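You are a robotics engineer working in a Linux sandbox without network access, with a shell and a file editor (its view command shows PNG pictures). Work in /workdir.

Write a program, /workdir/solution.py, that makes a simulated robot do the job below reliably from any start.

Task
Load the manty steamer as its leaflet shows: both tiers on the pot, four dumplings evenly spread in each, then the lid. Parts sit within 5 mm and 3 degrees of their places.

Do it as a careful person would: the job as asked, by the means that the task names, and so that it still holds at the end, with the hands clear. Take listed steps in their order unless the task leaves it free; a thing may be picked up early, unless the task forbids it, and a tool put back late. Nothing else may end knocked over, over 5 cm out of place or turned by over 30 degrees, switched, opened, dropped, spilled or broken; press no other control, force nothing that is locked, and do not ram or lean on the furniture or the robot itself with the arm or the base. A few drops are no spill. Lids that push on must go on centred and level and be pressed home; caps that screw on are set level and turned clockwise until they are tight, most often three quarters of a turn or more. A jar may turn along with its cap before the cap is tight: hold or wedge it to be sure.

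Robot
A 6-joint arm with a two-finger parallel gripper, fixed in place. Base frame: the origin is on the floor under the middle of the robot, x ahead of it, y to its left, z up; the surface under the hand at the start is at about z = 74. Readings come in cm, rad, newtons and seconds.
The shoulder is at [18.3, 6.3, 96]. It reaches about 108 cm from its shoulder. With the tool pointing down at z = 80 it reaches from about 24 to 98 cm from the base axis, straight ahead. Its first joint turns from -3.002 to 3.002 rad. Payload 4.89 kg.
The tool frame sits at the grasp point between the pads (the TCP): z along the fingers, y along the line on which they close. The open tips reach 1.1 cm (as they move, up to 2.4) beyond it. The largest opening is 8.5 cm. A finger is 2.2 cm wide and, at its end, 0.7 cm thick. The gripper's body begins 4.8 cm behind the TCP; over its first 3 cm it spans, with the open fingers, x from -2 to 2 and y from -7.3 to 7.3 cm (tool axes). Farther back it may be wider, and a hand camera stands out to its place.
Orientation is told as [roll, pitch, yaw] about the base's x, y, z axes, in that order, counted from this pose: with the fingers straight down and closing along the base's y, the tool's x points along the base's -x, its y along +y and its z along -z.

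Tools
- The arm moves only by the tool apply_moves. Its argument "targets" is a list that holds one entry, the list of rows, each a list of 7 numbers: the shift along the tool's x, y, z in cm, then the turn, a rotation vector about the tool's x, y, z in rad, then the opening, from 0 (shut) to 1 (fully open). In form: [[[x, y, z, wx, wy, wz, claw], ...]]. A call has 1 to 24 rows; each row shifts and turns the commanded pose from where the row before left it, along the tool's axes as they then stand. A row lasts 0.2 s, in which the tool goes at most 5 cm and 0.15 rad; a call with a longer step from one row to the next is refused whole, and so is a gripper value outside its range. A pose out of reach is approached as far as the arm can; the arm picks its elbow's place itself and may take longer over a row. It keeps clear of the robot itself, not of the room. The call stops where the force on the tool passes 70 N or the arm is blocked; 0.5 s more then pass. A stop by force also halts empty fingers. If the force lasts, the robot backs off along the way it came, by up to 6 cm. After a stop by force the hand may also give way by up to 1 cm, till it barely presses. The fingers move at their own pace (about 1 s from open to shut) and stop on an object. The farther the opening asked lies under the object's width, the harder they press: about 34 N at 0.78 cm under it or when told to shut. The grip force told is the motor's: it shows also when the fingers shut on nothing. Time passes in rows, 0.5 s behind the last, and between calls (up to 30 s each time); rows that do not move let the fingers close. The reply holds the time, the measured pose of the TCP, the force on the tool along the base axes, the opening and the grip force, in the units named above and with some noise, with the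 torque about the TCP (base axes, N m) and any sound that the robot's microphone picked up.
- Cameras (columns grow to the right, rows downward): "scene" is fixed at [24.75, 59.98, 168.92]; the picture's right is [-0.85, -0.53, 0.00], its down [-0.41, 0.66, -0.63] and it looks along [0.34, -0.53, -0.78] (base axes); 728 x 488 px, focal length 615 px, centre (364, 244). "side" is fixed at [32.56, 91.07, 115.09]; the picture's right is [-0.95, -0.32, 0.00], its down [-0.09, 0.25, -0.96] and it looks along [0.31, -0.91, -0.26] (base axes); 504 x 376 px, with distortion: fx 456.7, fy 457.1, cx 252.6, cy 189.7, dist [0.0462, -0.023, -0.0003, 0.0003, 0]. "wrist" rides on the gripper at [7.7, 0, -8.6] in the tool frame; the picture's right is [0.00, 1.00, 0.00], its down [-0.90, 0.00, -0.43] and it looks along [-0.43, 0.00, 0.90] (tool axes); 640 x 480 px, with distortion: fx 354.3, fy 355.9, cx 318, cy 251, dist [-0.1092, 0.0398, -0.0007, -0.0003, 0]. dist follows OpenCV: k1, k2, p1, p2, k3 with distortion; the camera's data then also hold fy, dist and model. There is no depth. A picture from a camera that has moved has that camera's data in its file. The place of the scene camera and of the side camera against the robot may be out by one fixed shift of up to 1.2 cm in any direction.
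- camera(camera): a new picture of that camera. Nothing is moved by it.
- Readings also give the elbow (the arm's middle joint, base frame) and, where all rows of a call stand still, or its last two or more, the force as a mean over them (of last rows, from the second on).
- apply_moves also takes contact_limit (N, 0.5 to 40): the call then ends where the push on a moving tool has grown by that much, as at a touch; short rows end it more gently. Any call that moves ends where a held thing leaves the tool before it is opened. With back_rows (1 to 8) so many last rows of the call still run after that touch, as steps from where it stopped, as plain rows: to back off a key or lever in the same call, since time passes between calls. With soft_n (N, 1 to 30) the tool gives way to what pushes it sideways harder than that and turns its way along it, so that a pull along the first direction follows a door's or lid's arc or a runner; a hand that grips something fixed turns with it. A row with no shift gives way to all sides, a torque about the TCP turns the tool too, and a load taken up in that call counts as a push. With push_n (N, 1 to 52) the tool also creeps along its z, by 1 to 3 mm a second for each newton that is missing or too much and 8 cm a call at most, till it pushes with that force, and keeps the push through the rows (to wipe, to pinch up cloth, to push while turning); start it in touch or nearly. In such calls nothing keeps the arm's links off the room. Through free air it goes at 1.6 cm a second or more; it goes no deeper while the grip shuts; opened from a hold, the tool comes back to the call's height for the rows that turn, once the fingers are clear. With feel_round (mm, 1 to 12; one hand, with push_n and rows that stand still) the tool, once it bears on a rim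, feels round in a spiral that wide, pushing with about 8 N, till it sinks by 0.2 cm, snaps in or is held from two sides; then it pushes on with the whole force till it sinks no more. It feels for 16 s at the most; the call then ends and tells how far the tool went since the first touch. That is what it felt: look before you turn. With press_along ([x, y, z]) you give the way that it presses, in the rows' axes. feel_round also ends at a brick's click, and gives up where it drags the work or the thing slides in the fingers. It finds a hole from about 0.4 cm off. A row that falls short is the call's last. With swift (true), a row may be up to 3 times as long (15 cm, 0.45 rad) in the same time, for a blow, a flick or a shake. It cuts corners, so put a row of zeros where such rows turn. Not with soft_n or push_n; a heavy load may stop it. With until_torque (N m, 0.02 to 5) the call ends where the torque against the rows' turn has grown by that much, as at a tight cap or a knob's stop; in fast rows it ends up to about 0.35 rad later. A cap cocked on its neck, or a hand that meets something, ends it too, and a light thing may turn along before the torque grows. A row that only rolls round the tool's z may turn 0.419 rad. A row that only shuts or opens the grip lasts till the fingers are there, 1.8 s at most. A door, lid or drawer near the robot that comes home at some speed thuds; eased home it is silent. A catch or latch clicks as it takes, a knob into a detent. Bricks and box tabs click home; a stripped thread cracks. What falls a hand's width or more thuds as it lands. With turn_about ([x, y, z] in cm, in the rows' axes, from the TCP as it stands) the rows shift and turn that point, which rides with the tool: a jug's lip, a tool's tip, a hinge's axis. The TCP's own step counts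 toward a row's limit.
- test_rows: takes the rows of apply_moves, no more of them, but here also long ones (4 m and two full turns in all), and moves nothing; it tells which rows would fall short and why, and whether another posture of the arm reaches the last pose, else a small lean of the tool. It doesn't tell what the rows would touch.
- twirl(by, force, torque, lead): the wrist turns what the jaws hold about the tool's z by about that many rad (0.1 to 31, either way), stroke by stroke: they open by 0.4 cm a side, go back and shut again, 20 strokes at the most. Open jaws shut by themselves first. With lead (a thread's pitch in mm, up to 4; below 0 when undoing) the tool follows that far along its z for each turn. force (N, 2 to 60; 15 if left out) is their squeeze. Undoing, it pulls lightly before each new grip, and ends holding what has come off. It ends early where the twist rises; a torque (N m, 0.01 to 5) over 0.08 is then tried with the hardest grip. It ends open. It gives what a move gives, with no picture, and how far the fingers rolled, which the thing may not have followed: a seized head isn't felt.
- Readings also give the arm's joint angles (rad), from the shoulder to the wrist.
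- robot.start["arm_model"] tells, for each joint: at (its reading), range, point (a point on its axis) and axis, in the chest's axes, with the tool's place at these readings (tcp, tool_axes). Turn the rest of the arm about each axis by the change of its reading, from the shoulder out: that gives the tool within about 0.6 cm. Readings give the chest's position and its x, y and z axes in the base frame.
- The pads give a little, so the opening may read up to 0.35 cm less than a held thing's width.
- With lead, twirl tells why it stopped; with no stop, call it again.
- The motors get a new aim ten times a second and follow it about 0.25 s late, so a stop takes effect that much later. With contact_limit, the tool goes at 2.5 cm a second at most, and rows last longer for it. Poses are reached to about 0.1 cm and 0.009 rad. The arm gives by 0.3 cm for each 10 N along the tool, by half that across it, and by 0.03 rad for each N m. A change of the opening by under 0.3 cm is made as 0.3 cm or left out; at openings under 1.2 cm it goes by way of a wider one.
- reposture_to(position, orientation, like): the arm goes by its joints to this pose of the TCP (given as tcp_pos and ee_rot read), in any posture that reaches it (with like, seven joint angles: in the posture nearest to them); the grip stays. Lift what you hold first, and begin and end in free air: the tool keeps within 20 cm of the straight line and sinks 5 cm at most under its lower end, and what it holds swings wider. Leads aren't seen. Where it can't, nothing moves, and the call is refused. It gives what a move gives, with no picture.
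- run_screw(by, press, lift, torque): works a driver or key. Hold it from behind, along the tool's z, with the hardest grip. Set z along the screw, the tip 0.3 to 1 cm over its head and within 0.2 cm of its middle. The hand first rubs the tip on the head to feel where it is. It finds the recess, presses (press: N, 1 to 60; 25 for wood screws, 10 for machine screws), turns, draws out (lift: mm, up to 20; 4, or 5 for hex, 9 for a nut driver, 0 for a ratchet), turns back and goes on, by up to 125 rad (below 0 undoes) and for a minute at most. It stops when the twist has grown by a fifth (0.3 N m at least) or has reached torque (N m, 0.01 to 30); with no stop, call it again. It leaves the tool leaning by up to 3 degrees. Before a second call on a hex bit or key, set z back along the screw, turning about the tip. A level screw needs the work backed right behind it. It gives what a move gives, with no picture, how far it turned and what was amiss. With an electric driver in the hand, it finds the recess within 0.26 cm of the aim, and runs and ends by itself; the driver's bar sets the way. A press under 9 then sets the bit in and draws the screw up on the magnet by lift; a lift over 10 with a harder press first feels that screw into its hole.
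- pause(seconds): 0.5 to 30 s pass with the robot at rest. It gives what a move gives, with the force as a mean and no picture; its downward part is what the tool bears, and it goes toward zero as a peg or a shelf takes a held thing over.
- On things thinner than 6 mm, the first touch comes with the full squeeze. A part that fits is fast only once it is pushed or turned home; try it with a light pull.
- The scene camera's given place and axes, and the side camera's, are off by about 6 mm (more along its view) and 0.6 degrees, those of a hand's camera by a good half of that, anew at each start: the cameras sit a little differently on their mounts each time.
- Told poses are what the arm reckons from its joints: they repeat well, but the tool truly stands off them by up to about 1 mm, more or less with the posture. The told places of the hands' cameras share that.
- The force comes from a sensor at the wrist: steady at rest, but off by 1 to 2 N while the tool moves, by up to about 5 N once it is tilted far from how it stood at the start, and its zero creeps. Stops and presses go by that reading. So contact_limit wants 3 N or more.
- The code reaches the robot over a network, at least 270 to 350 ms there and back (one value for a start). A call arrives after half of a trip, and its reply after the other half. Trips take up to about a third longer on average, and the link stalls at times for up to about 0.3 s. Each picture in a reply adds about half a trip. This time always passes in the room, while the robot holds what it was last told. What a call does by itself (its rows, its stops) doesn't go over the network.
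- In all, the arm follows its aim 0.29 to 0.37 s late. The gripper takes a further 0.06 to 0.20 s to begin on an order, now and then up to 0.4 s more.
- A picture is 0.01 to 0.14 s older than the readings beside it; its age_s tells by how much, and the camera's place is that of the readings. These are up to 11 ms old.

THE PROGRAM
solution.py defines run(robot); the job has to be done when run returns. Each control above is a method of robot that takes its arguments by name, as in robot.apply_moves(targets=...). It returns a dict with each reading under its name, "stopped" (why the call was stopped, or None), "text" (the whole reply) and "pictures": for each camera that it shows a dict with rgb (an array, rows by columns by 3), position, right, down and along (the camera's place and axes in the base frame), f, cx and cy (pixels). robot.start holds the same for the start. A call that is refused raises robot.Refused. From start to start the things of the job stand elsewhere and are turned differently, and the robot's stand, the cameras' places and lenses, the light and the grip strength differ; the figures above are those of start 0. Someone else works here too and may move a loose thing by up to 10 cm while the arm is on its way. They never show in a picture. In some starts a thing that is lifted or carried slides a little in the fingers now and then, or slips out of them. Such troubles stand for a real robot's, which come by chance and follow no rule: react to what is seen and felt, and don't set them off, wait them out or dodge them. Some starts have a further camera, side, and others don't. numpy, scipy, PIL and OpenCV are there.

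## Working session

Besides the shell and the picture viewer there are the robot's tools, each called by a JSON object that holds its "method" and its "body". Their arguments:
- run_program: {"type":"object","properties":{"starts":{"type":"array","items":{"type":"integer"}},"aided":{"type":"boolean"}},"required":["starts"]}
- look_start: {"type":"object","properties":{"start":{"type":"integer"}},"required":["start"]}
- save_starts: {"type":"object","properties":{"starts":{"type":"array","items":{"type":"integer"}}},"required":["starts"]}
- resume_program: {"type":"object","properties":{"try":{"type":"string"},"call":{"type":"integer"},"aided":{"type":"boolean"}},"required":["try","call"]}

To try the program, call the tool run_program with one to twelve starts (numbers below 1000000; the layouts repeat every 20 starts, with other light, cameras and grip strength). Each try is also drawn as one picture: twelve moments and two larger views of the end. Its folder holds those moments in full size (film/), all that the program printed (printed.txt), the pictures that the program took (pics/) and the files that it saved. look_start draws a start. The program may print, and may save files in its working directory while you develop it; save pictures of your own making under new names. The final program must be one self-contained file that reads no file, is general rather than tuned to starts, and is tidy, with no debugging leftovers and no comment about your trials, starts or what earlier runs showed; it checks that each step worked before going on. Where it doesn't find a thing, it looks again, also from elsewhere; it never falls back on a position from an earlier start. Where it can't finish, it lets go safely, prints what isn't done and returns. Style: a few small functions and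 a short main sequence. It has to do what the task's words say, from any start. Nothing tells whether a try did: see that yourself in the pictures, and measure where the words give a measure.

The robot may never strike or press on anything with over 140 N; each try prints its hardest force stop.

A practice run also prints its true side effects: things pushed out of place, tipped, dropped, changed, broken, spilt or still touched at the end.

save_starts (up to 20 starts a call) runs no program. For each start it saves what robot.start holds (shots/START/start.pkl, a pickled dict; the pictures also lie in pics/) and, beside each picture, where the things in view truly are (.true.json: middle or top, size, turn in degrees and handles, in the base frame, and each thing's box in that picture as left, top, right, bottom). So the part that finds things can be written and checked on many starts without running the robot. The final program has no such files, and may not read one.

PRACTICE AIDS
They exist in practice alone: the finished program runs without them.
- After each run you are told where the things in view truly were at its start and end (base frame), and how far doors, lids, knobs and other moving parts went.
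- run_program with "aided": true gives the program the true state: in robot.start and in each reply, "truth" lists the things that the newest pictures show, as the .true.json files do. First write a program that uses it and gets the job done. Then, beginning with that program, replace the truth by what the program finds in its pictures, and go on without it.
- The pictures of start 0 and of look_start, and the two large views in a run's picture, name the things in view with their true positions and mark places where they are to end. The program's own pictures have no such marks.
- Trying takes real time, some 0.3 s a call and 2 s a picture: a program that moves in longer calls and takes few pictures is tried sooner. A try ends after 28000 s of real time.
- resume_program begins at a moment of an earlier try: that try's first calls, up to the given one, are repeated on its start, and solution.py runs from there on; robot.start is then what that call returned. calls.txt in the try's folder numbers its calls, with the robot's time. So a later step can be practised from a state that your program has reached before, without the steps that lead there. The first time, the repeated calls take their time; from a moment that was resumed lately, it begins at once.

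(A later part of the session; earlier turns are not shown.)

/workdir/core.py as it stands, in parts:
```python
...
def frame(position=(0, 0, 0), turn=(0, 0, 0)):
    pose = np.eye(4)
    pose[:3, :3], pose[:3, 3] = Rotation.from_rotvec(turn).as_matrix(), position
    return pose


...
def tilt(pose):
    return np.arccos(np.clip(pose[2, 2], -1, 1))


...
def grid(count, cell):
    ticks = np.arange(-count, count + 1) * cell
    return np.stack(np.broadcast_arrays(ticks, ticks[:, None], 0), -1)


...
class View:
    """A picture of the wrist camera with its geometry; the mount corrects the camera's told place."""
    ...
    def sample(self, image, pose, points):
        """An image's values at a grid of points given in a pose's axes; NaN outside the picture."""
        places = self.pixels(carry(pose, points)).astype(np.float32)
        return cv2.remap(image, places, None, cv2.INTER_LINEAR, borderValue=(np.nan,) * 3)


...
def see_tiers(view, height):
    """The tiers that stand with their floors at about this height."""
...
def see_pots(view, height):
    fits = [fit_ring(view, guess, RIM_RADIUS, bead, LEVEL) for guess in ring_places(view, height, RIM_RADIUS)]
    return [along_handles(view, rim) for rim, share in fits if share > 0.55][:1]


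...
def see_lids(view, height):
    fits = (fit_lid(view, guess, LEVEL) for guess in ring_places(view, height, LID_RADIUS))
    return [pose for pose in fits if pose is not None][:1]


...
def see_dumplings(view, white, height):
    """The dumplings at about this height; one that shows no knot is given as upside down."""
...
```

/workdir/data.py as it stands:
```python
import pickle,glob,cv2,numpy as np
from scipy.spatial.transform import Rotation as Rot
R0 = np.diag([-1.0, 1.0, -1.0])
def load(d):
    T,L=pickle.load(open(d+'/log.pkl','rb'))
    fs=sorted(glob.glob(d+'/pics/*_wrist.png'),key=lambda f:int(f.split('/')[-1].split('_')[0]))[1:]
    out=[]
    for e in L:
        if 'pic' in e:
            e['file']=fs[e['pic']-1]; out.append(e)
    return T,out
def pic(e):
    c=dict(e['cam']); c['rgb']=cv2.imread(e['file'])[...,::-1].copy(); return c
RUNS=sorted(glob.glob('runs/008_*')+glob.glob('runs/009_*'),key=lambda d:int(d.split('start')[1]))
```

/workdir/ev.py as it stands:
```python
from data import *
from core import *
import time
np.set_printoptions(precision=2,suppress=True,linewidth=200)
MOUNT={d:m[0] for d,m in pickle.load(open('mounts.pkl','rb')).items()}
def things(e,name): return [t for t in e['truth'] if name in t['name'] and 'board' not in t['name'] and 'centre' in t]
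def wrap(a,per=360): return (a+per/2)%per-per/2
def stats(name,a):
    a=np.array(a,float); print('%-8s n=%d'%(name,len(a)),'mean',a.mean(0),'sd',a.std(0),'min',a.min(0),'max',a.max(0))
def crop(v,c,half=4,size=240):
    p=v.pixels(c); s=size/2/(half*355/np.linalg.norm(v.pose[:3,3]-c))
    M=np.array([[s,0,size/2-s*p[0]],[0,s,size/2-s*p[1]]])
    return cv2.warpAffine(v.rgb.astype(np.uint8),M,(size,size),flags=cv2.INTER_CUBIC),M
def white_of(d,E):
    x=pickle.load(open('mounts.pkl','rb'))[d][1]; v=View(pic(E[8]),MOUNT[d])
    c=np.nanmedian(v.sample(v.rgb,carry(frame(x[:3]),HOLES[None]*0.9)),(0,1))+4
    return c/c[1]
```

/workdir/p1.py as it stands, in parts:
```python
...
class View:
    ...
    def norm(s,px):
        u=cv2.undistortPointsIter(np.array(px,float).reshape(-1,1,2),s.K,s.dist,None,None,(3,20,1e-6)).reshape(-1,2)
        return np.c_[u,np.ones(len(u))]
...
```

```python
    """Takes a dumpling as nearly along its axis as there is room for."""
    if tilt(dumpling) > np.pi / 2:
        dumpling = size_up(bench, dumpling, view)
    if tilt(dumpling) < 0.2:
        dumpling = frame(dumpling[:3, 3])
    belly, points = carry(dumpling, (0, 0, BELLY)), grid(8, 0.6)
    board = levelled(dumpling, bench.table + BOARD)
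    wood = view.sample(view.hue, board, points) > np.log(bench.white[0] / bench.white[2]) + 0.4
    ground = [(x, y, 0, 0.45, z) for x, y, z in carry(board, points[wood])]
    ground.append((*bench.known[Stack][0][:2, 3], 0, RIM_RADIUS, bench.top() - TIER_HEIGHT))
    options = [(lean, back) for lean in Dumpling.leans for back in (1.35, 1.75)]
    hands = [frame(belly - back * lean[:3, 2]) @ lean for lean, back in options]
    costs = [np.arccos(np.clip(-lean[:3, 2] @ dumpling[:3, 2], -1, 1)) + back / 2 for lean, back in options]

    def refit(close, guess):
        pose, matches = fit_dumpling([close], guess, SHIFT)
        return fit_dumpling([view, close], pose, SHIFT)[0] if matches[0] > 0.45 and apart(pose, guess) < 0.6 else None
    bench.pick(Dumpling, dumpling, bench.choose(Dumpling, dumpling, hands, np.array(costs), ground), refit)
    bench.arm.held[1, 3] = -BELLY * bench.arm.held[1, 2]
    if tilt(dumpling) == 0 and not bench.in_stack(dumpling):
        bench.spare.append(raised(dumpling, -bulge(-1)))


def dumpling_hand(bench, spot, most_tilt):
    """The pose of the hand that stands the held dumpling most nearly upright on a free spot, or None."""
    if any(apart(spot, other) < 4.8 for other in bench.known[Dumpling] + bench.inside):
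        return None
    hands, tilts = [], []
    for lean in Dumpling.leans:
        dumpling = lean @ bench.arm.held
        if tilt(dumpling) < most_tilt:
            hands.append(frame(spot[:3, 3] + (0, 0, bulge(-dumpling[2, 2])) - dumpling[:3, 3]) @ lean)
            tilts.append(tilt(dumpling))
    ground = [(*spot[:2, 3], 0, 15, spot[2, 3])]
    return bench.choose(Dumpling, spot, hands, np.array(tilts), ground) if hands else None


def put_in_tier(bench, place):
    """Stands the held dumpling on its place in the top tier; tells whether it was let go there."""
    arm, rim = bench.arm, bench.known[Stack][0]
    floor = raised(rim, -TIER_HEIGHT)
    if (hand := dumpling_hand(bench, floor @ frame(place), 0.25)) is None:
        return False
    if apart(arm.pose, rim) > 23:
        low = raised(arm.pose, bench.table + 10.5 - arm.pose[2, 3])
        gate = frame((*(rim[:2, 3] - low[:2, 3]) * (1 - 23 / apart(low, rim)), 0)) @ low
        arm.move(low, gate)
    bench.look_at(floor, 20, 0.1, hand_angles(hand)[0])
    now = fit_tier(arm.look(), floor, 12)
    if now is None:
        return False
    bench.known[Stack] = [levelled(now, bench.top())]
    hand = levelled(now, floor[2, 3]) @ np.linalg.inv(floor) @ hand
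    return bench.travel(raised(hand, 4), Dumpling.hang) and arm.set_down(hand, Dumpling, 0.7)


def put_aside(bench):
    """Stands the held dumpling as upright as may be where one was taken before."""
    middle = frame(np.mean([pose[:3, 3] for pose in bench.spare + bench.known[Dumpling]], axis=0))
    for spot in sorted(bench.spare, key=lambda pose: apart(pose, middle)):
        hand = dumpling_hand(bench, spot, np.pi)
        if hand is not None and bench.travel(raised(hand, 4), Dumpling.hang) and bench.arm.set_down(hand, Dumpling, 1.5):
            bench.known[Dumpling].append(raised(spot, bulge(-1)))
            return
    raise Setback("there is no spot to put the dumpling down")


def fill(bench):
    """Gets four dumplings to stand on their places in the top tier."""
    rim, view = bench.locate(Stack)
    floor = raised(rim, -TIER_HEIGHT)
    height = floor[2, 3] + bulge(-1)
    bench.inside = [pose for pose in see_dumplings(view, bench.white, height) if bench.in_stack(pose)]
    spots_seen = np.array([view.ground(height, view.pixels(pose[:3, 3]))[:2, 3] for pose in bench.inside])
    errors = np.linalg.norm(spots_seen.reshape(-1, 1, 2) - carry(floor, PLACES)[:, :2], axis=2)
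    pairs = list(zip(*linear_sum_assignment(errors ** 2)))
    print("fill", [(round(errors[one, place], 2), round(np.degrees(tilt(bench.inside[one])))) for one, place in pairs])
    wrong = [(one, place) for one, place in pairs if errors[one, place] > 0.3 or tilt(bench.inside[one]) > 0.25]
    if wrong:
        one, place = max(wrong, key=lambda pair: errors[pair] + bench.inside[pair[0]][2, 3])
        pick_dumpling(bench, bench.inside[one], view)
    elif len(pairs) < 4:
        place = min(set(range(4)) - {place for _, place in pairs})
        pick_dumpling(bench, *bench.locate(Dumpling))
    else:
        return True
    if not put_in_tier(bench, PLACES[place]):
        put_aside(bench)
    return False


def persist(bench, step, arguments, tries):
    """Repeats a step until it sees its work done."""
    for _ in range(tries):
        try:
            if step(bench, *arguments):
                return True
        except (Setback, bench.arm.robot.Refused) as trouble:
            print(f"Trying again: {trouble}.")
            bench.arm.withdraw()
    return False


def run(robot):
    bench = Bench(Arm(robot))
    steps = [("find the parts", calibrate, (), 4),
             ("seat the first tier", cover, (Tier,), 8),
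             ("fill the first tier", fill, (), 16),
             ("seat the second tier", cover, (Tier,), 10),
             ("fill the second tier", fill, (), 16),
             ("put on the lid", cover, (Lid,), 10)]
    while steps and persist(bench, *steps[0][1:]):
        print("Done:", steps.pop(0)[0])
    bench.arm.withdraw()
    if steps:
        print("Not done:", ", ".join(step[0] for step in steps))
```

```text
New file created successfully at /workdir/core.py
```

```bash
cd /workdir; sed -i 's/^from vision import \*/from core import */' ev.py; cat > e9.py <<'EOF'
from ev import *
import core
def white_of(d,E):
    x=pickle.load(open('mounts.pkl','rb'))[d][1]
    fl=[(v:=View(pic(e),MOUNT[d])).sample(v.rgb,frame(x[:3]),grid(20,0.25))+4 for e in E[3:7]]
    return np.nanmedian([f/f[...,1:2] for f in fl],axis=(0,1,2))
res={}; t0=time.time()
for d in RUNS:
    T,E=load(d); w=white_of(d,E); line=''
    for i in range(3):
        e=E[i]; v=View(pic(e),MOUNT[d]); v0=View(pic(e),np.eye(4))
        for name,f in (('tier',see_tiers(v0,74.25)),('pot',see_pots(v,82.35)),('steamer lid',see_lids(v,75.22)),('frozen',see_dumplings(v,w,76.5))):
            ts=things(e,name); good=0
            for p in f:
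                k=[t for t in ts if np.linalg.norm(p[:2,3]-t['centre'][:2])<2.5]
                if k:
                    good+=1; res.setdefault(name,[]).append([*(p[:3,3]-k[0]['centre']),np.degrees(tilt(p))])
                else: print('  false',d,i,name,p[:3,3])
            line+=' %s%d'%(name[-3:],good)
        line+=' |'
    print(d[-7:],line)
for k in sorted(res): stats(k,res[k])
print(time.time()-t0)
EOF
python e9.py
```

```text
_start1  ier0 pot1 lid1 zen6 | ier2 pot1 lid1 zen5 | ier2 pot1 lid0 zen0 |
_start2  ier0 pot1 lid1 zen8 | ier2 pot1 lid1 zen7 | ier2 pot1 lid0 zen0 |
_start3  ier0 pot1 lid1 zen8 | ier2 pot1 lid1 zen8 | ier2 pot1 lid0 zen1 |
_start4  ier0 pot1 lid1 zen8 | ier2 pot1 lid1 zen4 | ier2 pot1 lid0 zen0 |
_start5  ier0 pot1 lid1 zen8 | ier2 pot1 lid1 zen8 | ier2 pot1 lid0 zen2 |
_start7  ier0 pot0 lid1 zen8 | ier2 pot1 lid1 zen7 | ier2 pot1 lid0 zen0 |
_start8  ier0 pot1 lid1 zen8 | ier2 pot1 lid1 zen8 | ier2 pot1 lid0 zen2 |
_start9  ier0 pot1 lid1 zen8 | ier2 pot1 lid1 zen7 | ier2 pot1 lid0 zen0 |
start10  ier0 pot1 lid1 zen8 | ier1 pot1 lid1 zen8 | ier2 pot1 lid1 zen3 |
start11  ier0 pot1 lid1 zen8 | ier2 pot1 lid1 zen8 | ier2 pot1 lid1 zen2 |
  false runs/009_start12 0 frozen [ 59.16 -80.63  79.6 ]
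start12  ier0 pot1 lid1 zen8 | ier2 pot1 lid1 zen6 | ier2 pot1 lid0 zen0 |
start13  ier0 pot1 lid1 zen8 | ier2 pot1 lid1 zen8 | ier2 pot1 lid0 zen1 |
start14  ier0 pot1 lid1 zen5 | ier2 pot1 lid1 zen3 | ier2 pot1 lid0 zen0 |
frozen   n=197 mean [-0.08  0.14  0.48 40.22] sd [ 0.27  0.37  0.82 71.94] min [-0.93 -0.94 -4.11  0.14] max [  0.7    1.61   2.71 180.  ]
pot      n=38 mean [ 0.   -0.03  4.15  0.  ] sd [0.22 0.13 0.   0.  ] min [-0.49 -0.43  4.15  0.  ] max [0.43 0.18 4.15 0.  ]
steamer lid n=28 mean [-0.09  0.04 -1.68  0.  ] sd [0.19 0.2  0.   0.  ] min [-0.71 -0.42 -1.68  0.  ] max [ 0.31  0.39 -1.68  0.  ]
tier     n=51 mean [-0.15 -0.02 -2.39  0.3 ] sd [0.42 0.25 0.5  0.15] min [-1.07 -0.53 -3.21  0.07] max [ 0.63  0.49 -1.34  0.64]
31.160304069519043
```

```bash
cd /workdir && wc -l core.py && sed -n 1,380p core.py
```

```text
864 core.py
"""Loads the manty steamer: a tier, four dumplings, a tier, four dumplings, the lid.

All is measured with the wrist camera, whose mount is first calibrated on a tier's holes.
Lengths are in cm, angles in rad, and poses are 4 x 4 matrices in the base frame. A tier's pose
is that of its floor, the stack's that of its top rim (both with x along the handles), the lid's
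that of its edge, and a dumpling's that of its middle, with z towards the knot.
"""
import cv2
import numpy as np
from scipy.ndimage import correlate1d
from scipy.optimize import least_squares, linear_sum_assignment
from scipy.spatial import cKDTree
from scipy.spatial.transform import Rotation

TABLE, BOARD, POT_HEIGHT, TIER_HEIGHT = 74.0, 1.2, 8.35, 5.2
RIM_RADIUS, LID_RADIUS = 9.0, 9.17
HOLES = np.array([(radius * np.cos(angle), radius * np.sin(angle), 0)
                  for radius, count in ((1.2, 4), (2.8, 10), (4.4, 16), (6.0, 22), (7.4, 26))
                  for angle in np.arange(count) * 2 * np.pi / count])
HOLE_TREE = cKDTree(HOLES)
PLACES = np.array([(3.3, 3.3, 0), (3.3, -3.3, 0), (-3.3, 3.3, 0), (-3.3, -3.3, 0)])
DOUGH = np.array([1.056, 1.0, 0.852])  # a dumpling's colour against that of steel
# How far a dumpling reaches from its middle, by the cosine (-1 to 1) of the angle to its axis.
BULGE = (1.7, 2.44, 2.49, 2.5, 2.44, 2.32, 2.2, 2.05, 1.84, 1.74, 1.7)
BELLY, KNOT = -0.55, 1.65
SURVEYS = ([(48, 12), (48, -18), (48, -48)], [(35, -65), (62, -45), (68, -15), (62, 20), (35, 30)])
DOWN = np.diag([-1.0, 1.0, -1.0])
ALL, SHIFT, LEVEL = [0, 1, 2, 3, 4, 5], [0, 1, 2], [0, 1]


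class Setback(Exception):
    """An attempt has failed in a way that another may mend."""


# ---------------------------------------------------------------- poses

def frame(position=(0, 0, 0), turn=(0, 0, 0)):
    pose = np.eye(4)
    pose[:3, :3], pose[:3, 3] = Rotation.from_rotvec(turn).as_matrix(), position
    return pose


def hand_pose(position, yaw, pitch=0, roll=0):
    pose = frame(position)
    pose[:3, :3] = Rotation.from_euler("xyz", [roll, pitch, yaw]).as_matrix() @ DOWN
    return pose


def hand_angles(pose):
    """Yaw, pitch and roll, the yaw counted within the wrist's range at that place."""
    roll, pitch, yaw = Rotation.from_matrix(pose[:3, :3] @ DOWN).as_euler("xyz")
    middle = bearing(pose) - 0.3
    return np.array([middle + wrap(yaw - middle), pitch, roll])


def aimed(position, axis):
    """The pose at this position whose z runs along the axis."""
    return frame(position, Rotation.align_vectors([axis], [(0, 0, 1)])[0].as_rotvec())


def raised(pose, by):
    return frame((0, 0, by)) @ pose


def levelled(pose, height):
    return frame((*pose[:2, 3], height), (0, 0, heading(pose)))


def carry(pose, points):
    return np.asarray(points) @ pose[:3, :3].T + pose[:3, 3]


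def wrap(angle, period=2 * np.pi):
    return (angle + period / 2) % period - period / 2


def heading(pose):
    return np.arctan2(pose[1, 0], pose[0, 0])


def bearing(pose):
    return np.arctan2(pose[1, 3], pose[0, 3])


def tilt(pose):
    return np.arccos(np.clip(pose[2, 2], -1, 1))


def apart(one, other):
    return np.linalg.norm(one[:2, 3] - other[:2, 3])


def circle(count):
    angles = np.arange(count) * 2 * np.pi / count
    return np.column_stack([np.cos(angles), np.sin(angles), np.zeros(count)])


def grid(count, cell):
    ticks = np.arange(-count, count + 1) * cell
    return np.stack(np.broadcast_arrays(ticks, ticks[:, None], 0), -1)


def adjust(pose, misfit, free, scale=0.05):
    """Fits the free ones of a pose's three shifts and three turns, paying little heed to outliers."""
    def moved(values):
        step = np.zeros(6)
        step[free] = values
        return pose @ frame(step[:3], step[3:] / 10)
    fit = least_squares(lambda values: np.append(misfit(moved(values)), 0.01 * values),
                        np.zeros(len(free)), loss="cauchy", f_scale=scale, max_nfev=40)
    return moved(fit.x)


# ---------------------------------------------------------------- pictures

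class View:
    """A picture of the wrist camera with its geometry; the mount corrects the camera's told place."""

    def __init__(self, picture, mount):
        self.rgb = np.asarray(picture["rgb"], np.float32)
        self.grey = np.log(self.rgb.mean(2) + 10)
        self.hue = np.log((self.rgb[..., 0] + 15) / (self.rgb[..., 2] + 15))
        axes = np.column_stack([picture["right"], picture["down"], picture["along"]])
        self.told = frame(picture["position"], Rotation.from_matrix(axes).as_rotvec())
        self.pose = self.told @ mount
        self.eye = self.pose[:3, 3]
        self.focal = np.array([picture["f"], picture.get("fy", picture["f"])])
        self.middle = np.array([picture["cx"], picture["cy"]])
        self.lens = picture.get("dist", np.zeros(5))

    def distort(self, flat):
        k1, k2, p1, p2, k3 = self.lens
        x, y = flat[..., 0], flat[..., 1]
        r2 = np.minimum(x * x + y * y, 2.5)
        gain = 1 + r2 * (k1 + r2 * (k2 + r2 * k3))
        return np.stack([x * gain + 2 * p1 * x * y + p2 * (r2 + 2 * x * x),
                         y * gain + 2 * p2 * x * y + p1 * (r2 + 2 * y * y)], -1)

    def pixels(self, points):
        local = carry(np.linalg.inv(self.pose), points)
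        return self.distort(local[..., :2] / np.maximum(local[..., 2:], 1e-3)) * self.focal + self.middle

    def rays(self, pixels):
        """The pixels' directions in the camera's own axes."""
        seen = flat = (np.reshape(pixels, (-1, 2)) - self.middle) / self.focal
        for _ in range(12):
            flat = flat + seen - self.distort(flat)
        return np.column_stack([flat, np.ones(len(flat))])

    def ground(self, height, pixel=(320, 200)):
        """The level pose at this height that a pixel shows."""
        plane = frame((0, 0, height))
        return plane @ frame(on_plane(self.pose, self.rays(pixel), plane)[0])

    def sample(self, image, pose, points):
        """An image's values at a grid of points given in a pose's axes; NaN outside the picture."""
        places = self.pixels(carry(pose, points)).astype(np.float32)
        return cv2.remap(image, places, None, cv2.INTER_LINEAR, borderValue=(np.nan,) * 3)


def on_plane(camera, rays, plane):
    """Where a camera's rays meet the xy plane of a pose, in that pose's axes."""
    local = np.linalg.inv(plane) @ camera
    ways = rays @ local[:3, :3].T
    return local[:3, 3] - ways * local[2, 3] / np.minimum(ways[:, 2:], -1e-3)


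def blur(image, sigma):
    return cv2.GaussianBlur(image, (0, 0), sigma)


def peaks(score, least, window):
    """Columns and rows of the local maxima, refined between pixels, the highest first."""
    top = (score == cv2.dilate(score, np.ones((window, window)))) & (score > least)
    rows, cols = np.array(np.nonzero(top[1:-1, 1:-1])) + 1
    high = score[rows, cols]

    def vertex(before, after):
        return (after - before) / (2 * (high - before) + 2 * (high - after) + 1e-12)
    found = np.column_stack([cols + vertex(score[rows, cols - 1], score[rows, cols + 1]),
                             rows + vertex(score[rows - 1, cols], score[rows + 1, cols])])
    return found[np.argsort(-high)]


# ---------------------------------------------------------------- tiers, by their holes

def spots(view, plane):
    """Rays to the small round spots that may be holes in about this plane."""
    sigma = 0.18 * view.focal[0] / max(carry(np.linalg.inv(plane), view.eye)[2], 5)
    smooth = blur(view.grey, sigma)
    xx, yy, xy = (cv2.Sobel(smooth, cv2.CV_32F, *order) / 4 for order in ((2, 0), (0, 2), (1, 1)))
    return view.rays(peaks(sigma ** 4 * (xx * yy - xy * xy), 0.003, 2 * int(2 * sigma) + 1)[:400])


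def vote_holes(points, reach, cell=0.2):
    """The shift and turn at which the pattern of holes meets most of the points."""
    count, best = int(2 * reach / cell), (-1, None)
    points = points[np.abs(points).max(1) < reach + 8, :2]
    for turn in np.arange(-np.pi / 2, np.pi / 2, 0.04):
        shifts = (points[:, None] - carry(frame(turn=(0, 0, turn)), HOLES)[:, :2]).reshape(-1, 2)
        cols, rows = ((shifts[np.abs(shifts).max(1) < reach - cell] + reach) / cell).astype(int).T
        votes = np.bincount(rows * count + cols, minlength=count ** 2).reshape(count, count)
        _, most, _, place = cv2.minMaxLoc(blur(votes.astype(np.float32), 0.8))
        if most > best[0]:
            best = most, frame((*((np.array(place) + 0.5) * cell - reach), 0), (0, 0, turn))
    return best[1]


def match_holes(camera, rays, pose, within):
    """The rays that hit holes of a tier in this pose, and those holes."""
    gaps, which = HOLE_TREE.query(on_plane(camera, rays, pose))
    return rays[gaps < within], HOLES[which[gaps < within]]


def fit_tier(view, guess, reach=2.5, rays=None):
    """The pose of a tier within reach of the guess, or None."""
    rays = spots(view, guess) if rays is None else rays
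    pose = guess @ vote_holes(on_plane(view.pose, rays, guess), reach)
    for within in (0.45, 0.45, 0.3, 0.2):
        hits, holes = match_holes(view.pose, rays, pose, within)
        pose = adjust(pose, lambda trial: (on_plane(view.pose, hits, trial) - holes).ravel(), ALL)
    sure, loose = (len(match_holes(view.pose, rays, pose, within)[0]) for within in (0.12, 0.6))
    return pose if sure >= max(20, 0.7 * loose) else None


def see_tiers(view, height):
    """The tiers that stand with their floors at about this height."""
    plane, found = view.ground(height), []
    rays = spots(view, plane)
    while len(found) < 2 and (pose := fit_tier(view, plane, 0.8 * (view.eye[2] - height), rays)) is not None:
        found.append(pose)
        rays = rays[np.linalg.norm(on_plane(view.pose, rays, pose), axis=1) > RIM_RADIUS]
    return found


# ---------------------------------------------------------------- pot and lid, by their circles

def ring_places(view, height, radius):
    """Level poses at which the picture may show a circle of this radius, the likeliest first."""
    plane, cell = view.ground(height), max((view.eye[2] - height) / 300, 0.08)
    down, across = np.gradient(blur(view.sample(view.grey, plane, grid(320, cell)), 1))
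    slope = np.nan_to_num(across + 1j * down)
    grain = slope ** 2 / (np.abs(slope) ** 2 + 0.02 ** 2)
    spokes = grid(int((radius + 0.5) / cell), cell) @ (1, 1j, 0)
    band = np.exp(-0.5 * ((np.abs(spokes) - radius) / 0.17) ** 2)
    ring = band * np.exp(2j * np.angle(spokes)) / band.sum()
    score = sum(cv2.filter2D(part(grain), -1, part(ring), borderType=cv2.BORDER_CONSTANT)
                for part in (np.real, np.imag))
    return [plane @ frame((*((place - 320) * cell), 0)) for place in peaks(score, 0.15, 15)[:4]]


def bead(cuts):
    return cuts[:, 12:-12] - (cuts[:, :-24] + cuts[:, 24:]) / 2


def edge(cuts):
    return np.abs(cuts[:, 16:-8] - cuts[:, 8:-16])


def fit_ring(view, pose, radius, feature, free):
    """Fits a circle to a bright bead or to an edge; gives its pose and the share of it that is seen."""
    def misfit(trial):
        return np.linalg.norm(on_plane(view.pose, rays, trial), axis=1) - radius
    spokes = circle(120)
    for width in (0.8, 0.4, 0.3):
        radii = radius + np.arange(-width - 0.24, width + 0.25, 0.02)
        cuts = view.sample(view.grey, pose, spokes[:, None] * radii[:, None])
        marks = np.nan_to_num(feature(cv2.GaussianBlur(cuts, (13, 1), 2.5)))
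        points = carry(pose, spokes * radii[12 + marks.argmax(1), None])
        rays = view.rays(view.pixels(points[marks.max(1) > 0.04]))
        pose = adjust(pose, misfit, free)
    return pose, np.sum(np.abs(misfit(pose)) < 0.08) / len(spokes)


def along_handles(view, rim):
    """The rim's pose, turned so that x runs through the two black handles."""
    points = circle(720)[:, None] * np.array([[10.6], [10.9], [11.2]]) - (0, 0, 1.05)
    band = view.sample(view.grey, rim, points).mean(1)
    dark = np.clip(np.nan_to_num(np.nanmedian(band) - band), 0, 0.6)
    handle = np.interp(np.abs(np.arange(-50, 51)), (20, 30), (1, -1))
    best = correlate1d(dark[:360] + dark[360:], handle, mode="wrap").argmax()
    return rim @ frame(turn=(0, 0, best * np.pi / 360))


def see_pots(view, height):
    fits = [fit_ring(view, guess, RIM_RADIUS, bead, LEVEL) for guess in ring_places(view, height, RIM_RADIUS)]
    return [along_handles(view, rim) for rim, share in fits if share > 0.55][:1]


def fit_lid(view, guess, free=ALL):
    """The pose of the lid close to the guess, or None."""
    pose, share = fit_ring(view, guess, LID_RADIUS, edge, free)
    knob = np.nan_to_num(view.sample(view.grey, pose, circle(24)[None] * 0.9 + (0, 0, 4.4)), nan=9)
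    dome = np.nan_to_num(view.sample(view.grey, pose, circle(24)[None] * 6.5 + (0, 0, 1.2)))
    return pose if share > 0.45 and np.median(dome) - np.median(knob) > 0.35 else None


def see_lids(view, height):
    fits = (fit_lid(view, guess, LEVEL) for guess in ring_places(view, height, LID_RADIUS))
    return [pose for pose in fits if pose is not None][:1]


# ---------------------------------------------------------------- dumplings, by colour and outline

def bulge(cosine):
    return np.interp(cosine, np.linspace(-1, 1, len(BULGE)), BULGE)


def dough_blobs(view, white, height):
    """Poses of the dough-coloured blobs that have a dumpling's size; a channel may be overexposed."""
    rgb, dough = blur(view.rgb, 1) + 4, white * DOUGH
    wanted = np.minimum(dough * (rgb / dough).max(2, keepdims=True), 259)
    mask = (np.log(wanted / rgb).max(2) < 0.1) & (rgb.min(2) < 254) & (rgb.max(2) > 40)
    mask = cv2.morphologyEx(mask.astype(np.uint8), cv2.MORPH_CLOSE, np.ones((3, 3)))
    depth = blur(cv2.distanceTransform(np.pad(mask, 1), cv2.DIST_L2, 5)[1:-1, 1:-1], 2)
    for pixel in peaks(depth, 5, 15):
        pose = view.ground(height, pixel)
        size = depth[int(pixel[1]), int(pixel[0])] * np.linalg.norm(pose[:3, 3] - view.eye) / view.focal[0]
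        if 1.1 < size < 3.2:
            yield pose


def outline(view, pose):
    """The colour edge round a dumpling: for each ray that grazes it, directions square to that ray."""
    spokes, radii = circle(48), np.arange(1.2, 3.2, 0.03)
    cut = aimed(pose[:3, 3], view.eye - pose[:3, 3])
    hue = cv2.GaussianBlur(view.sample(view.hue, cut, spokes[:, None] * radii[:, None]), (15, 1), 2.5)
    steps = np.nan_to_num(np.abs(hue[:, 8:] - hue[:, :-8]))
    rays = carry(cut, spokes * radii[4 + steps.argmax(1), None]) - view.eye
    ways = np.cross(rays[steps.max(1) > 0.04, None], spokes @ cut[:3, :3].T)
    return view.eye, ways / np.linalg.norm(ways, axis=2, keepdims=True)


def fit_dumpling(views, pose, free):
    """Fits a dumpling to its outlines; gives its pose and how well each outline agrees, from 0 to 1."""
    def gaps(trial):
        return [(ways @ (eye - trial[:3, 3]) - bulge(ways @ trial[:3, 2])).max(1) for eye, ways in outlines]
    for scale in (0.2, 0.05):
        outlines = [outline(view, pose) for view in views]
        pose = adjust(pose, lambda trial: np.concatenate(gaps(trial)), free, scale)
    return pose, [np.sum(1 / (1 + (gap / 0.12) ** 2)) / 48 for gap in gaps(pose)]


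def towards_knot(view, pose):
    """The dumpling's pose, turned about its belly to where its pleats meet; None if no knot shows."""
    belly, points = carry(pose, (0, 0, BELLY)), grid(40, 0.06)
    cut, radii = aimed(belly, view.eye - belly), np.linalg.norm(points, axis=2)
    plan = np.nan_to_num(view.sample(view.grey, cut, points), nan=5)
    folds = np.clip(blur(plan, 2.2) - blur(plan, 0.8), 0, 0.1) * (radii < 1.85)
    collar, top = np.exp(-0.5 * ((radii - 0.63) / 0.1) ** 2), radii < 0.45
    _, most, _, (col, row) = cv2.minMaxLoc(cv2.filter2D(folds, -1, collar / collar.sum() - top / top.sum()))
    aside = points[row, col, :2] * (1 - 1.9 / np.linalg.norm(view.eye - belly)) / (KNOT - BELLY)
    if most < 0.009 or aside @ aside > 0.6:
        return None
    axis = cut[:3, :3] @ (*aside, np.sqrt(1 - aside @ aside))
    return aimed(belly - BELLY * axis, axis)


def see_dumplings(view, white, height):
    """The dumplings at about this height; one that shows no knot is given as upside down."""
    found = []
    for blob in dough_blobs(view, white, height):
        if any(apart(blob, other) < 3 for other in found):
            continue
        pose, (match,) = fit_dumpling([view], blob, SHIFT)
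        if (turned := towards_knot(view, pose)) is None:
            pose = pose @ frame(turn=(np.pi, 0, 0))
        else:
            pose, (match,) = fit_dumpling([view], turned, SHIFT)
        if match > 0.5 and abs(pose[2, 3] - height) < 4.5:
            found.append(pose)
    return found


# ---------------------------------------------------------------- the arm

class Arm:
    """Moves the hand, and notices when what it holds is gone."""

    def __init__(self, robot):
```

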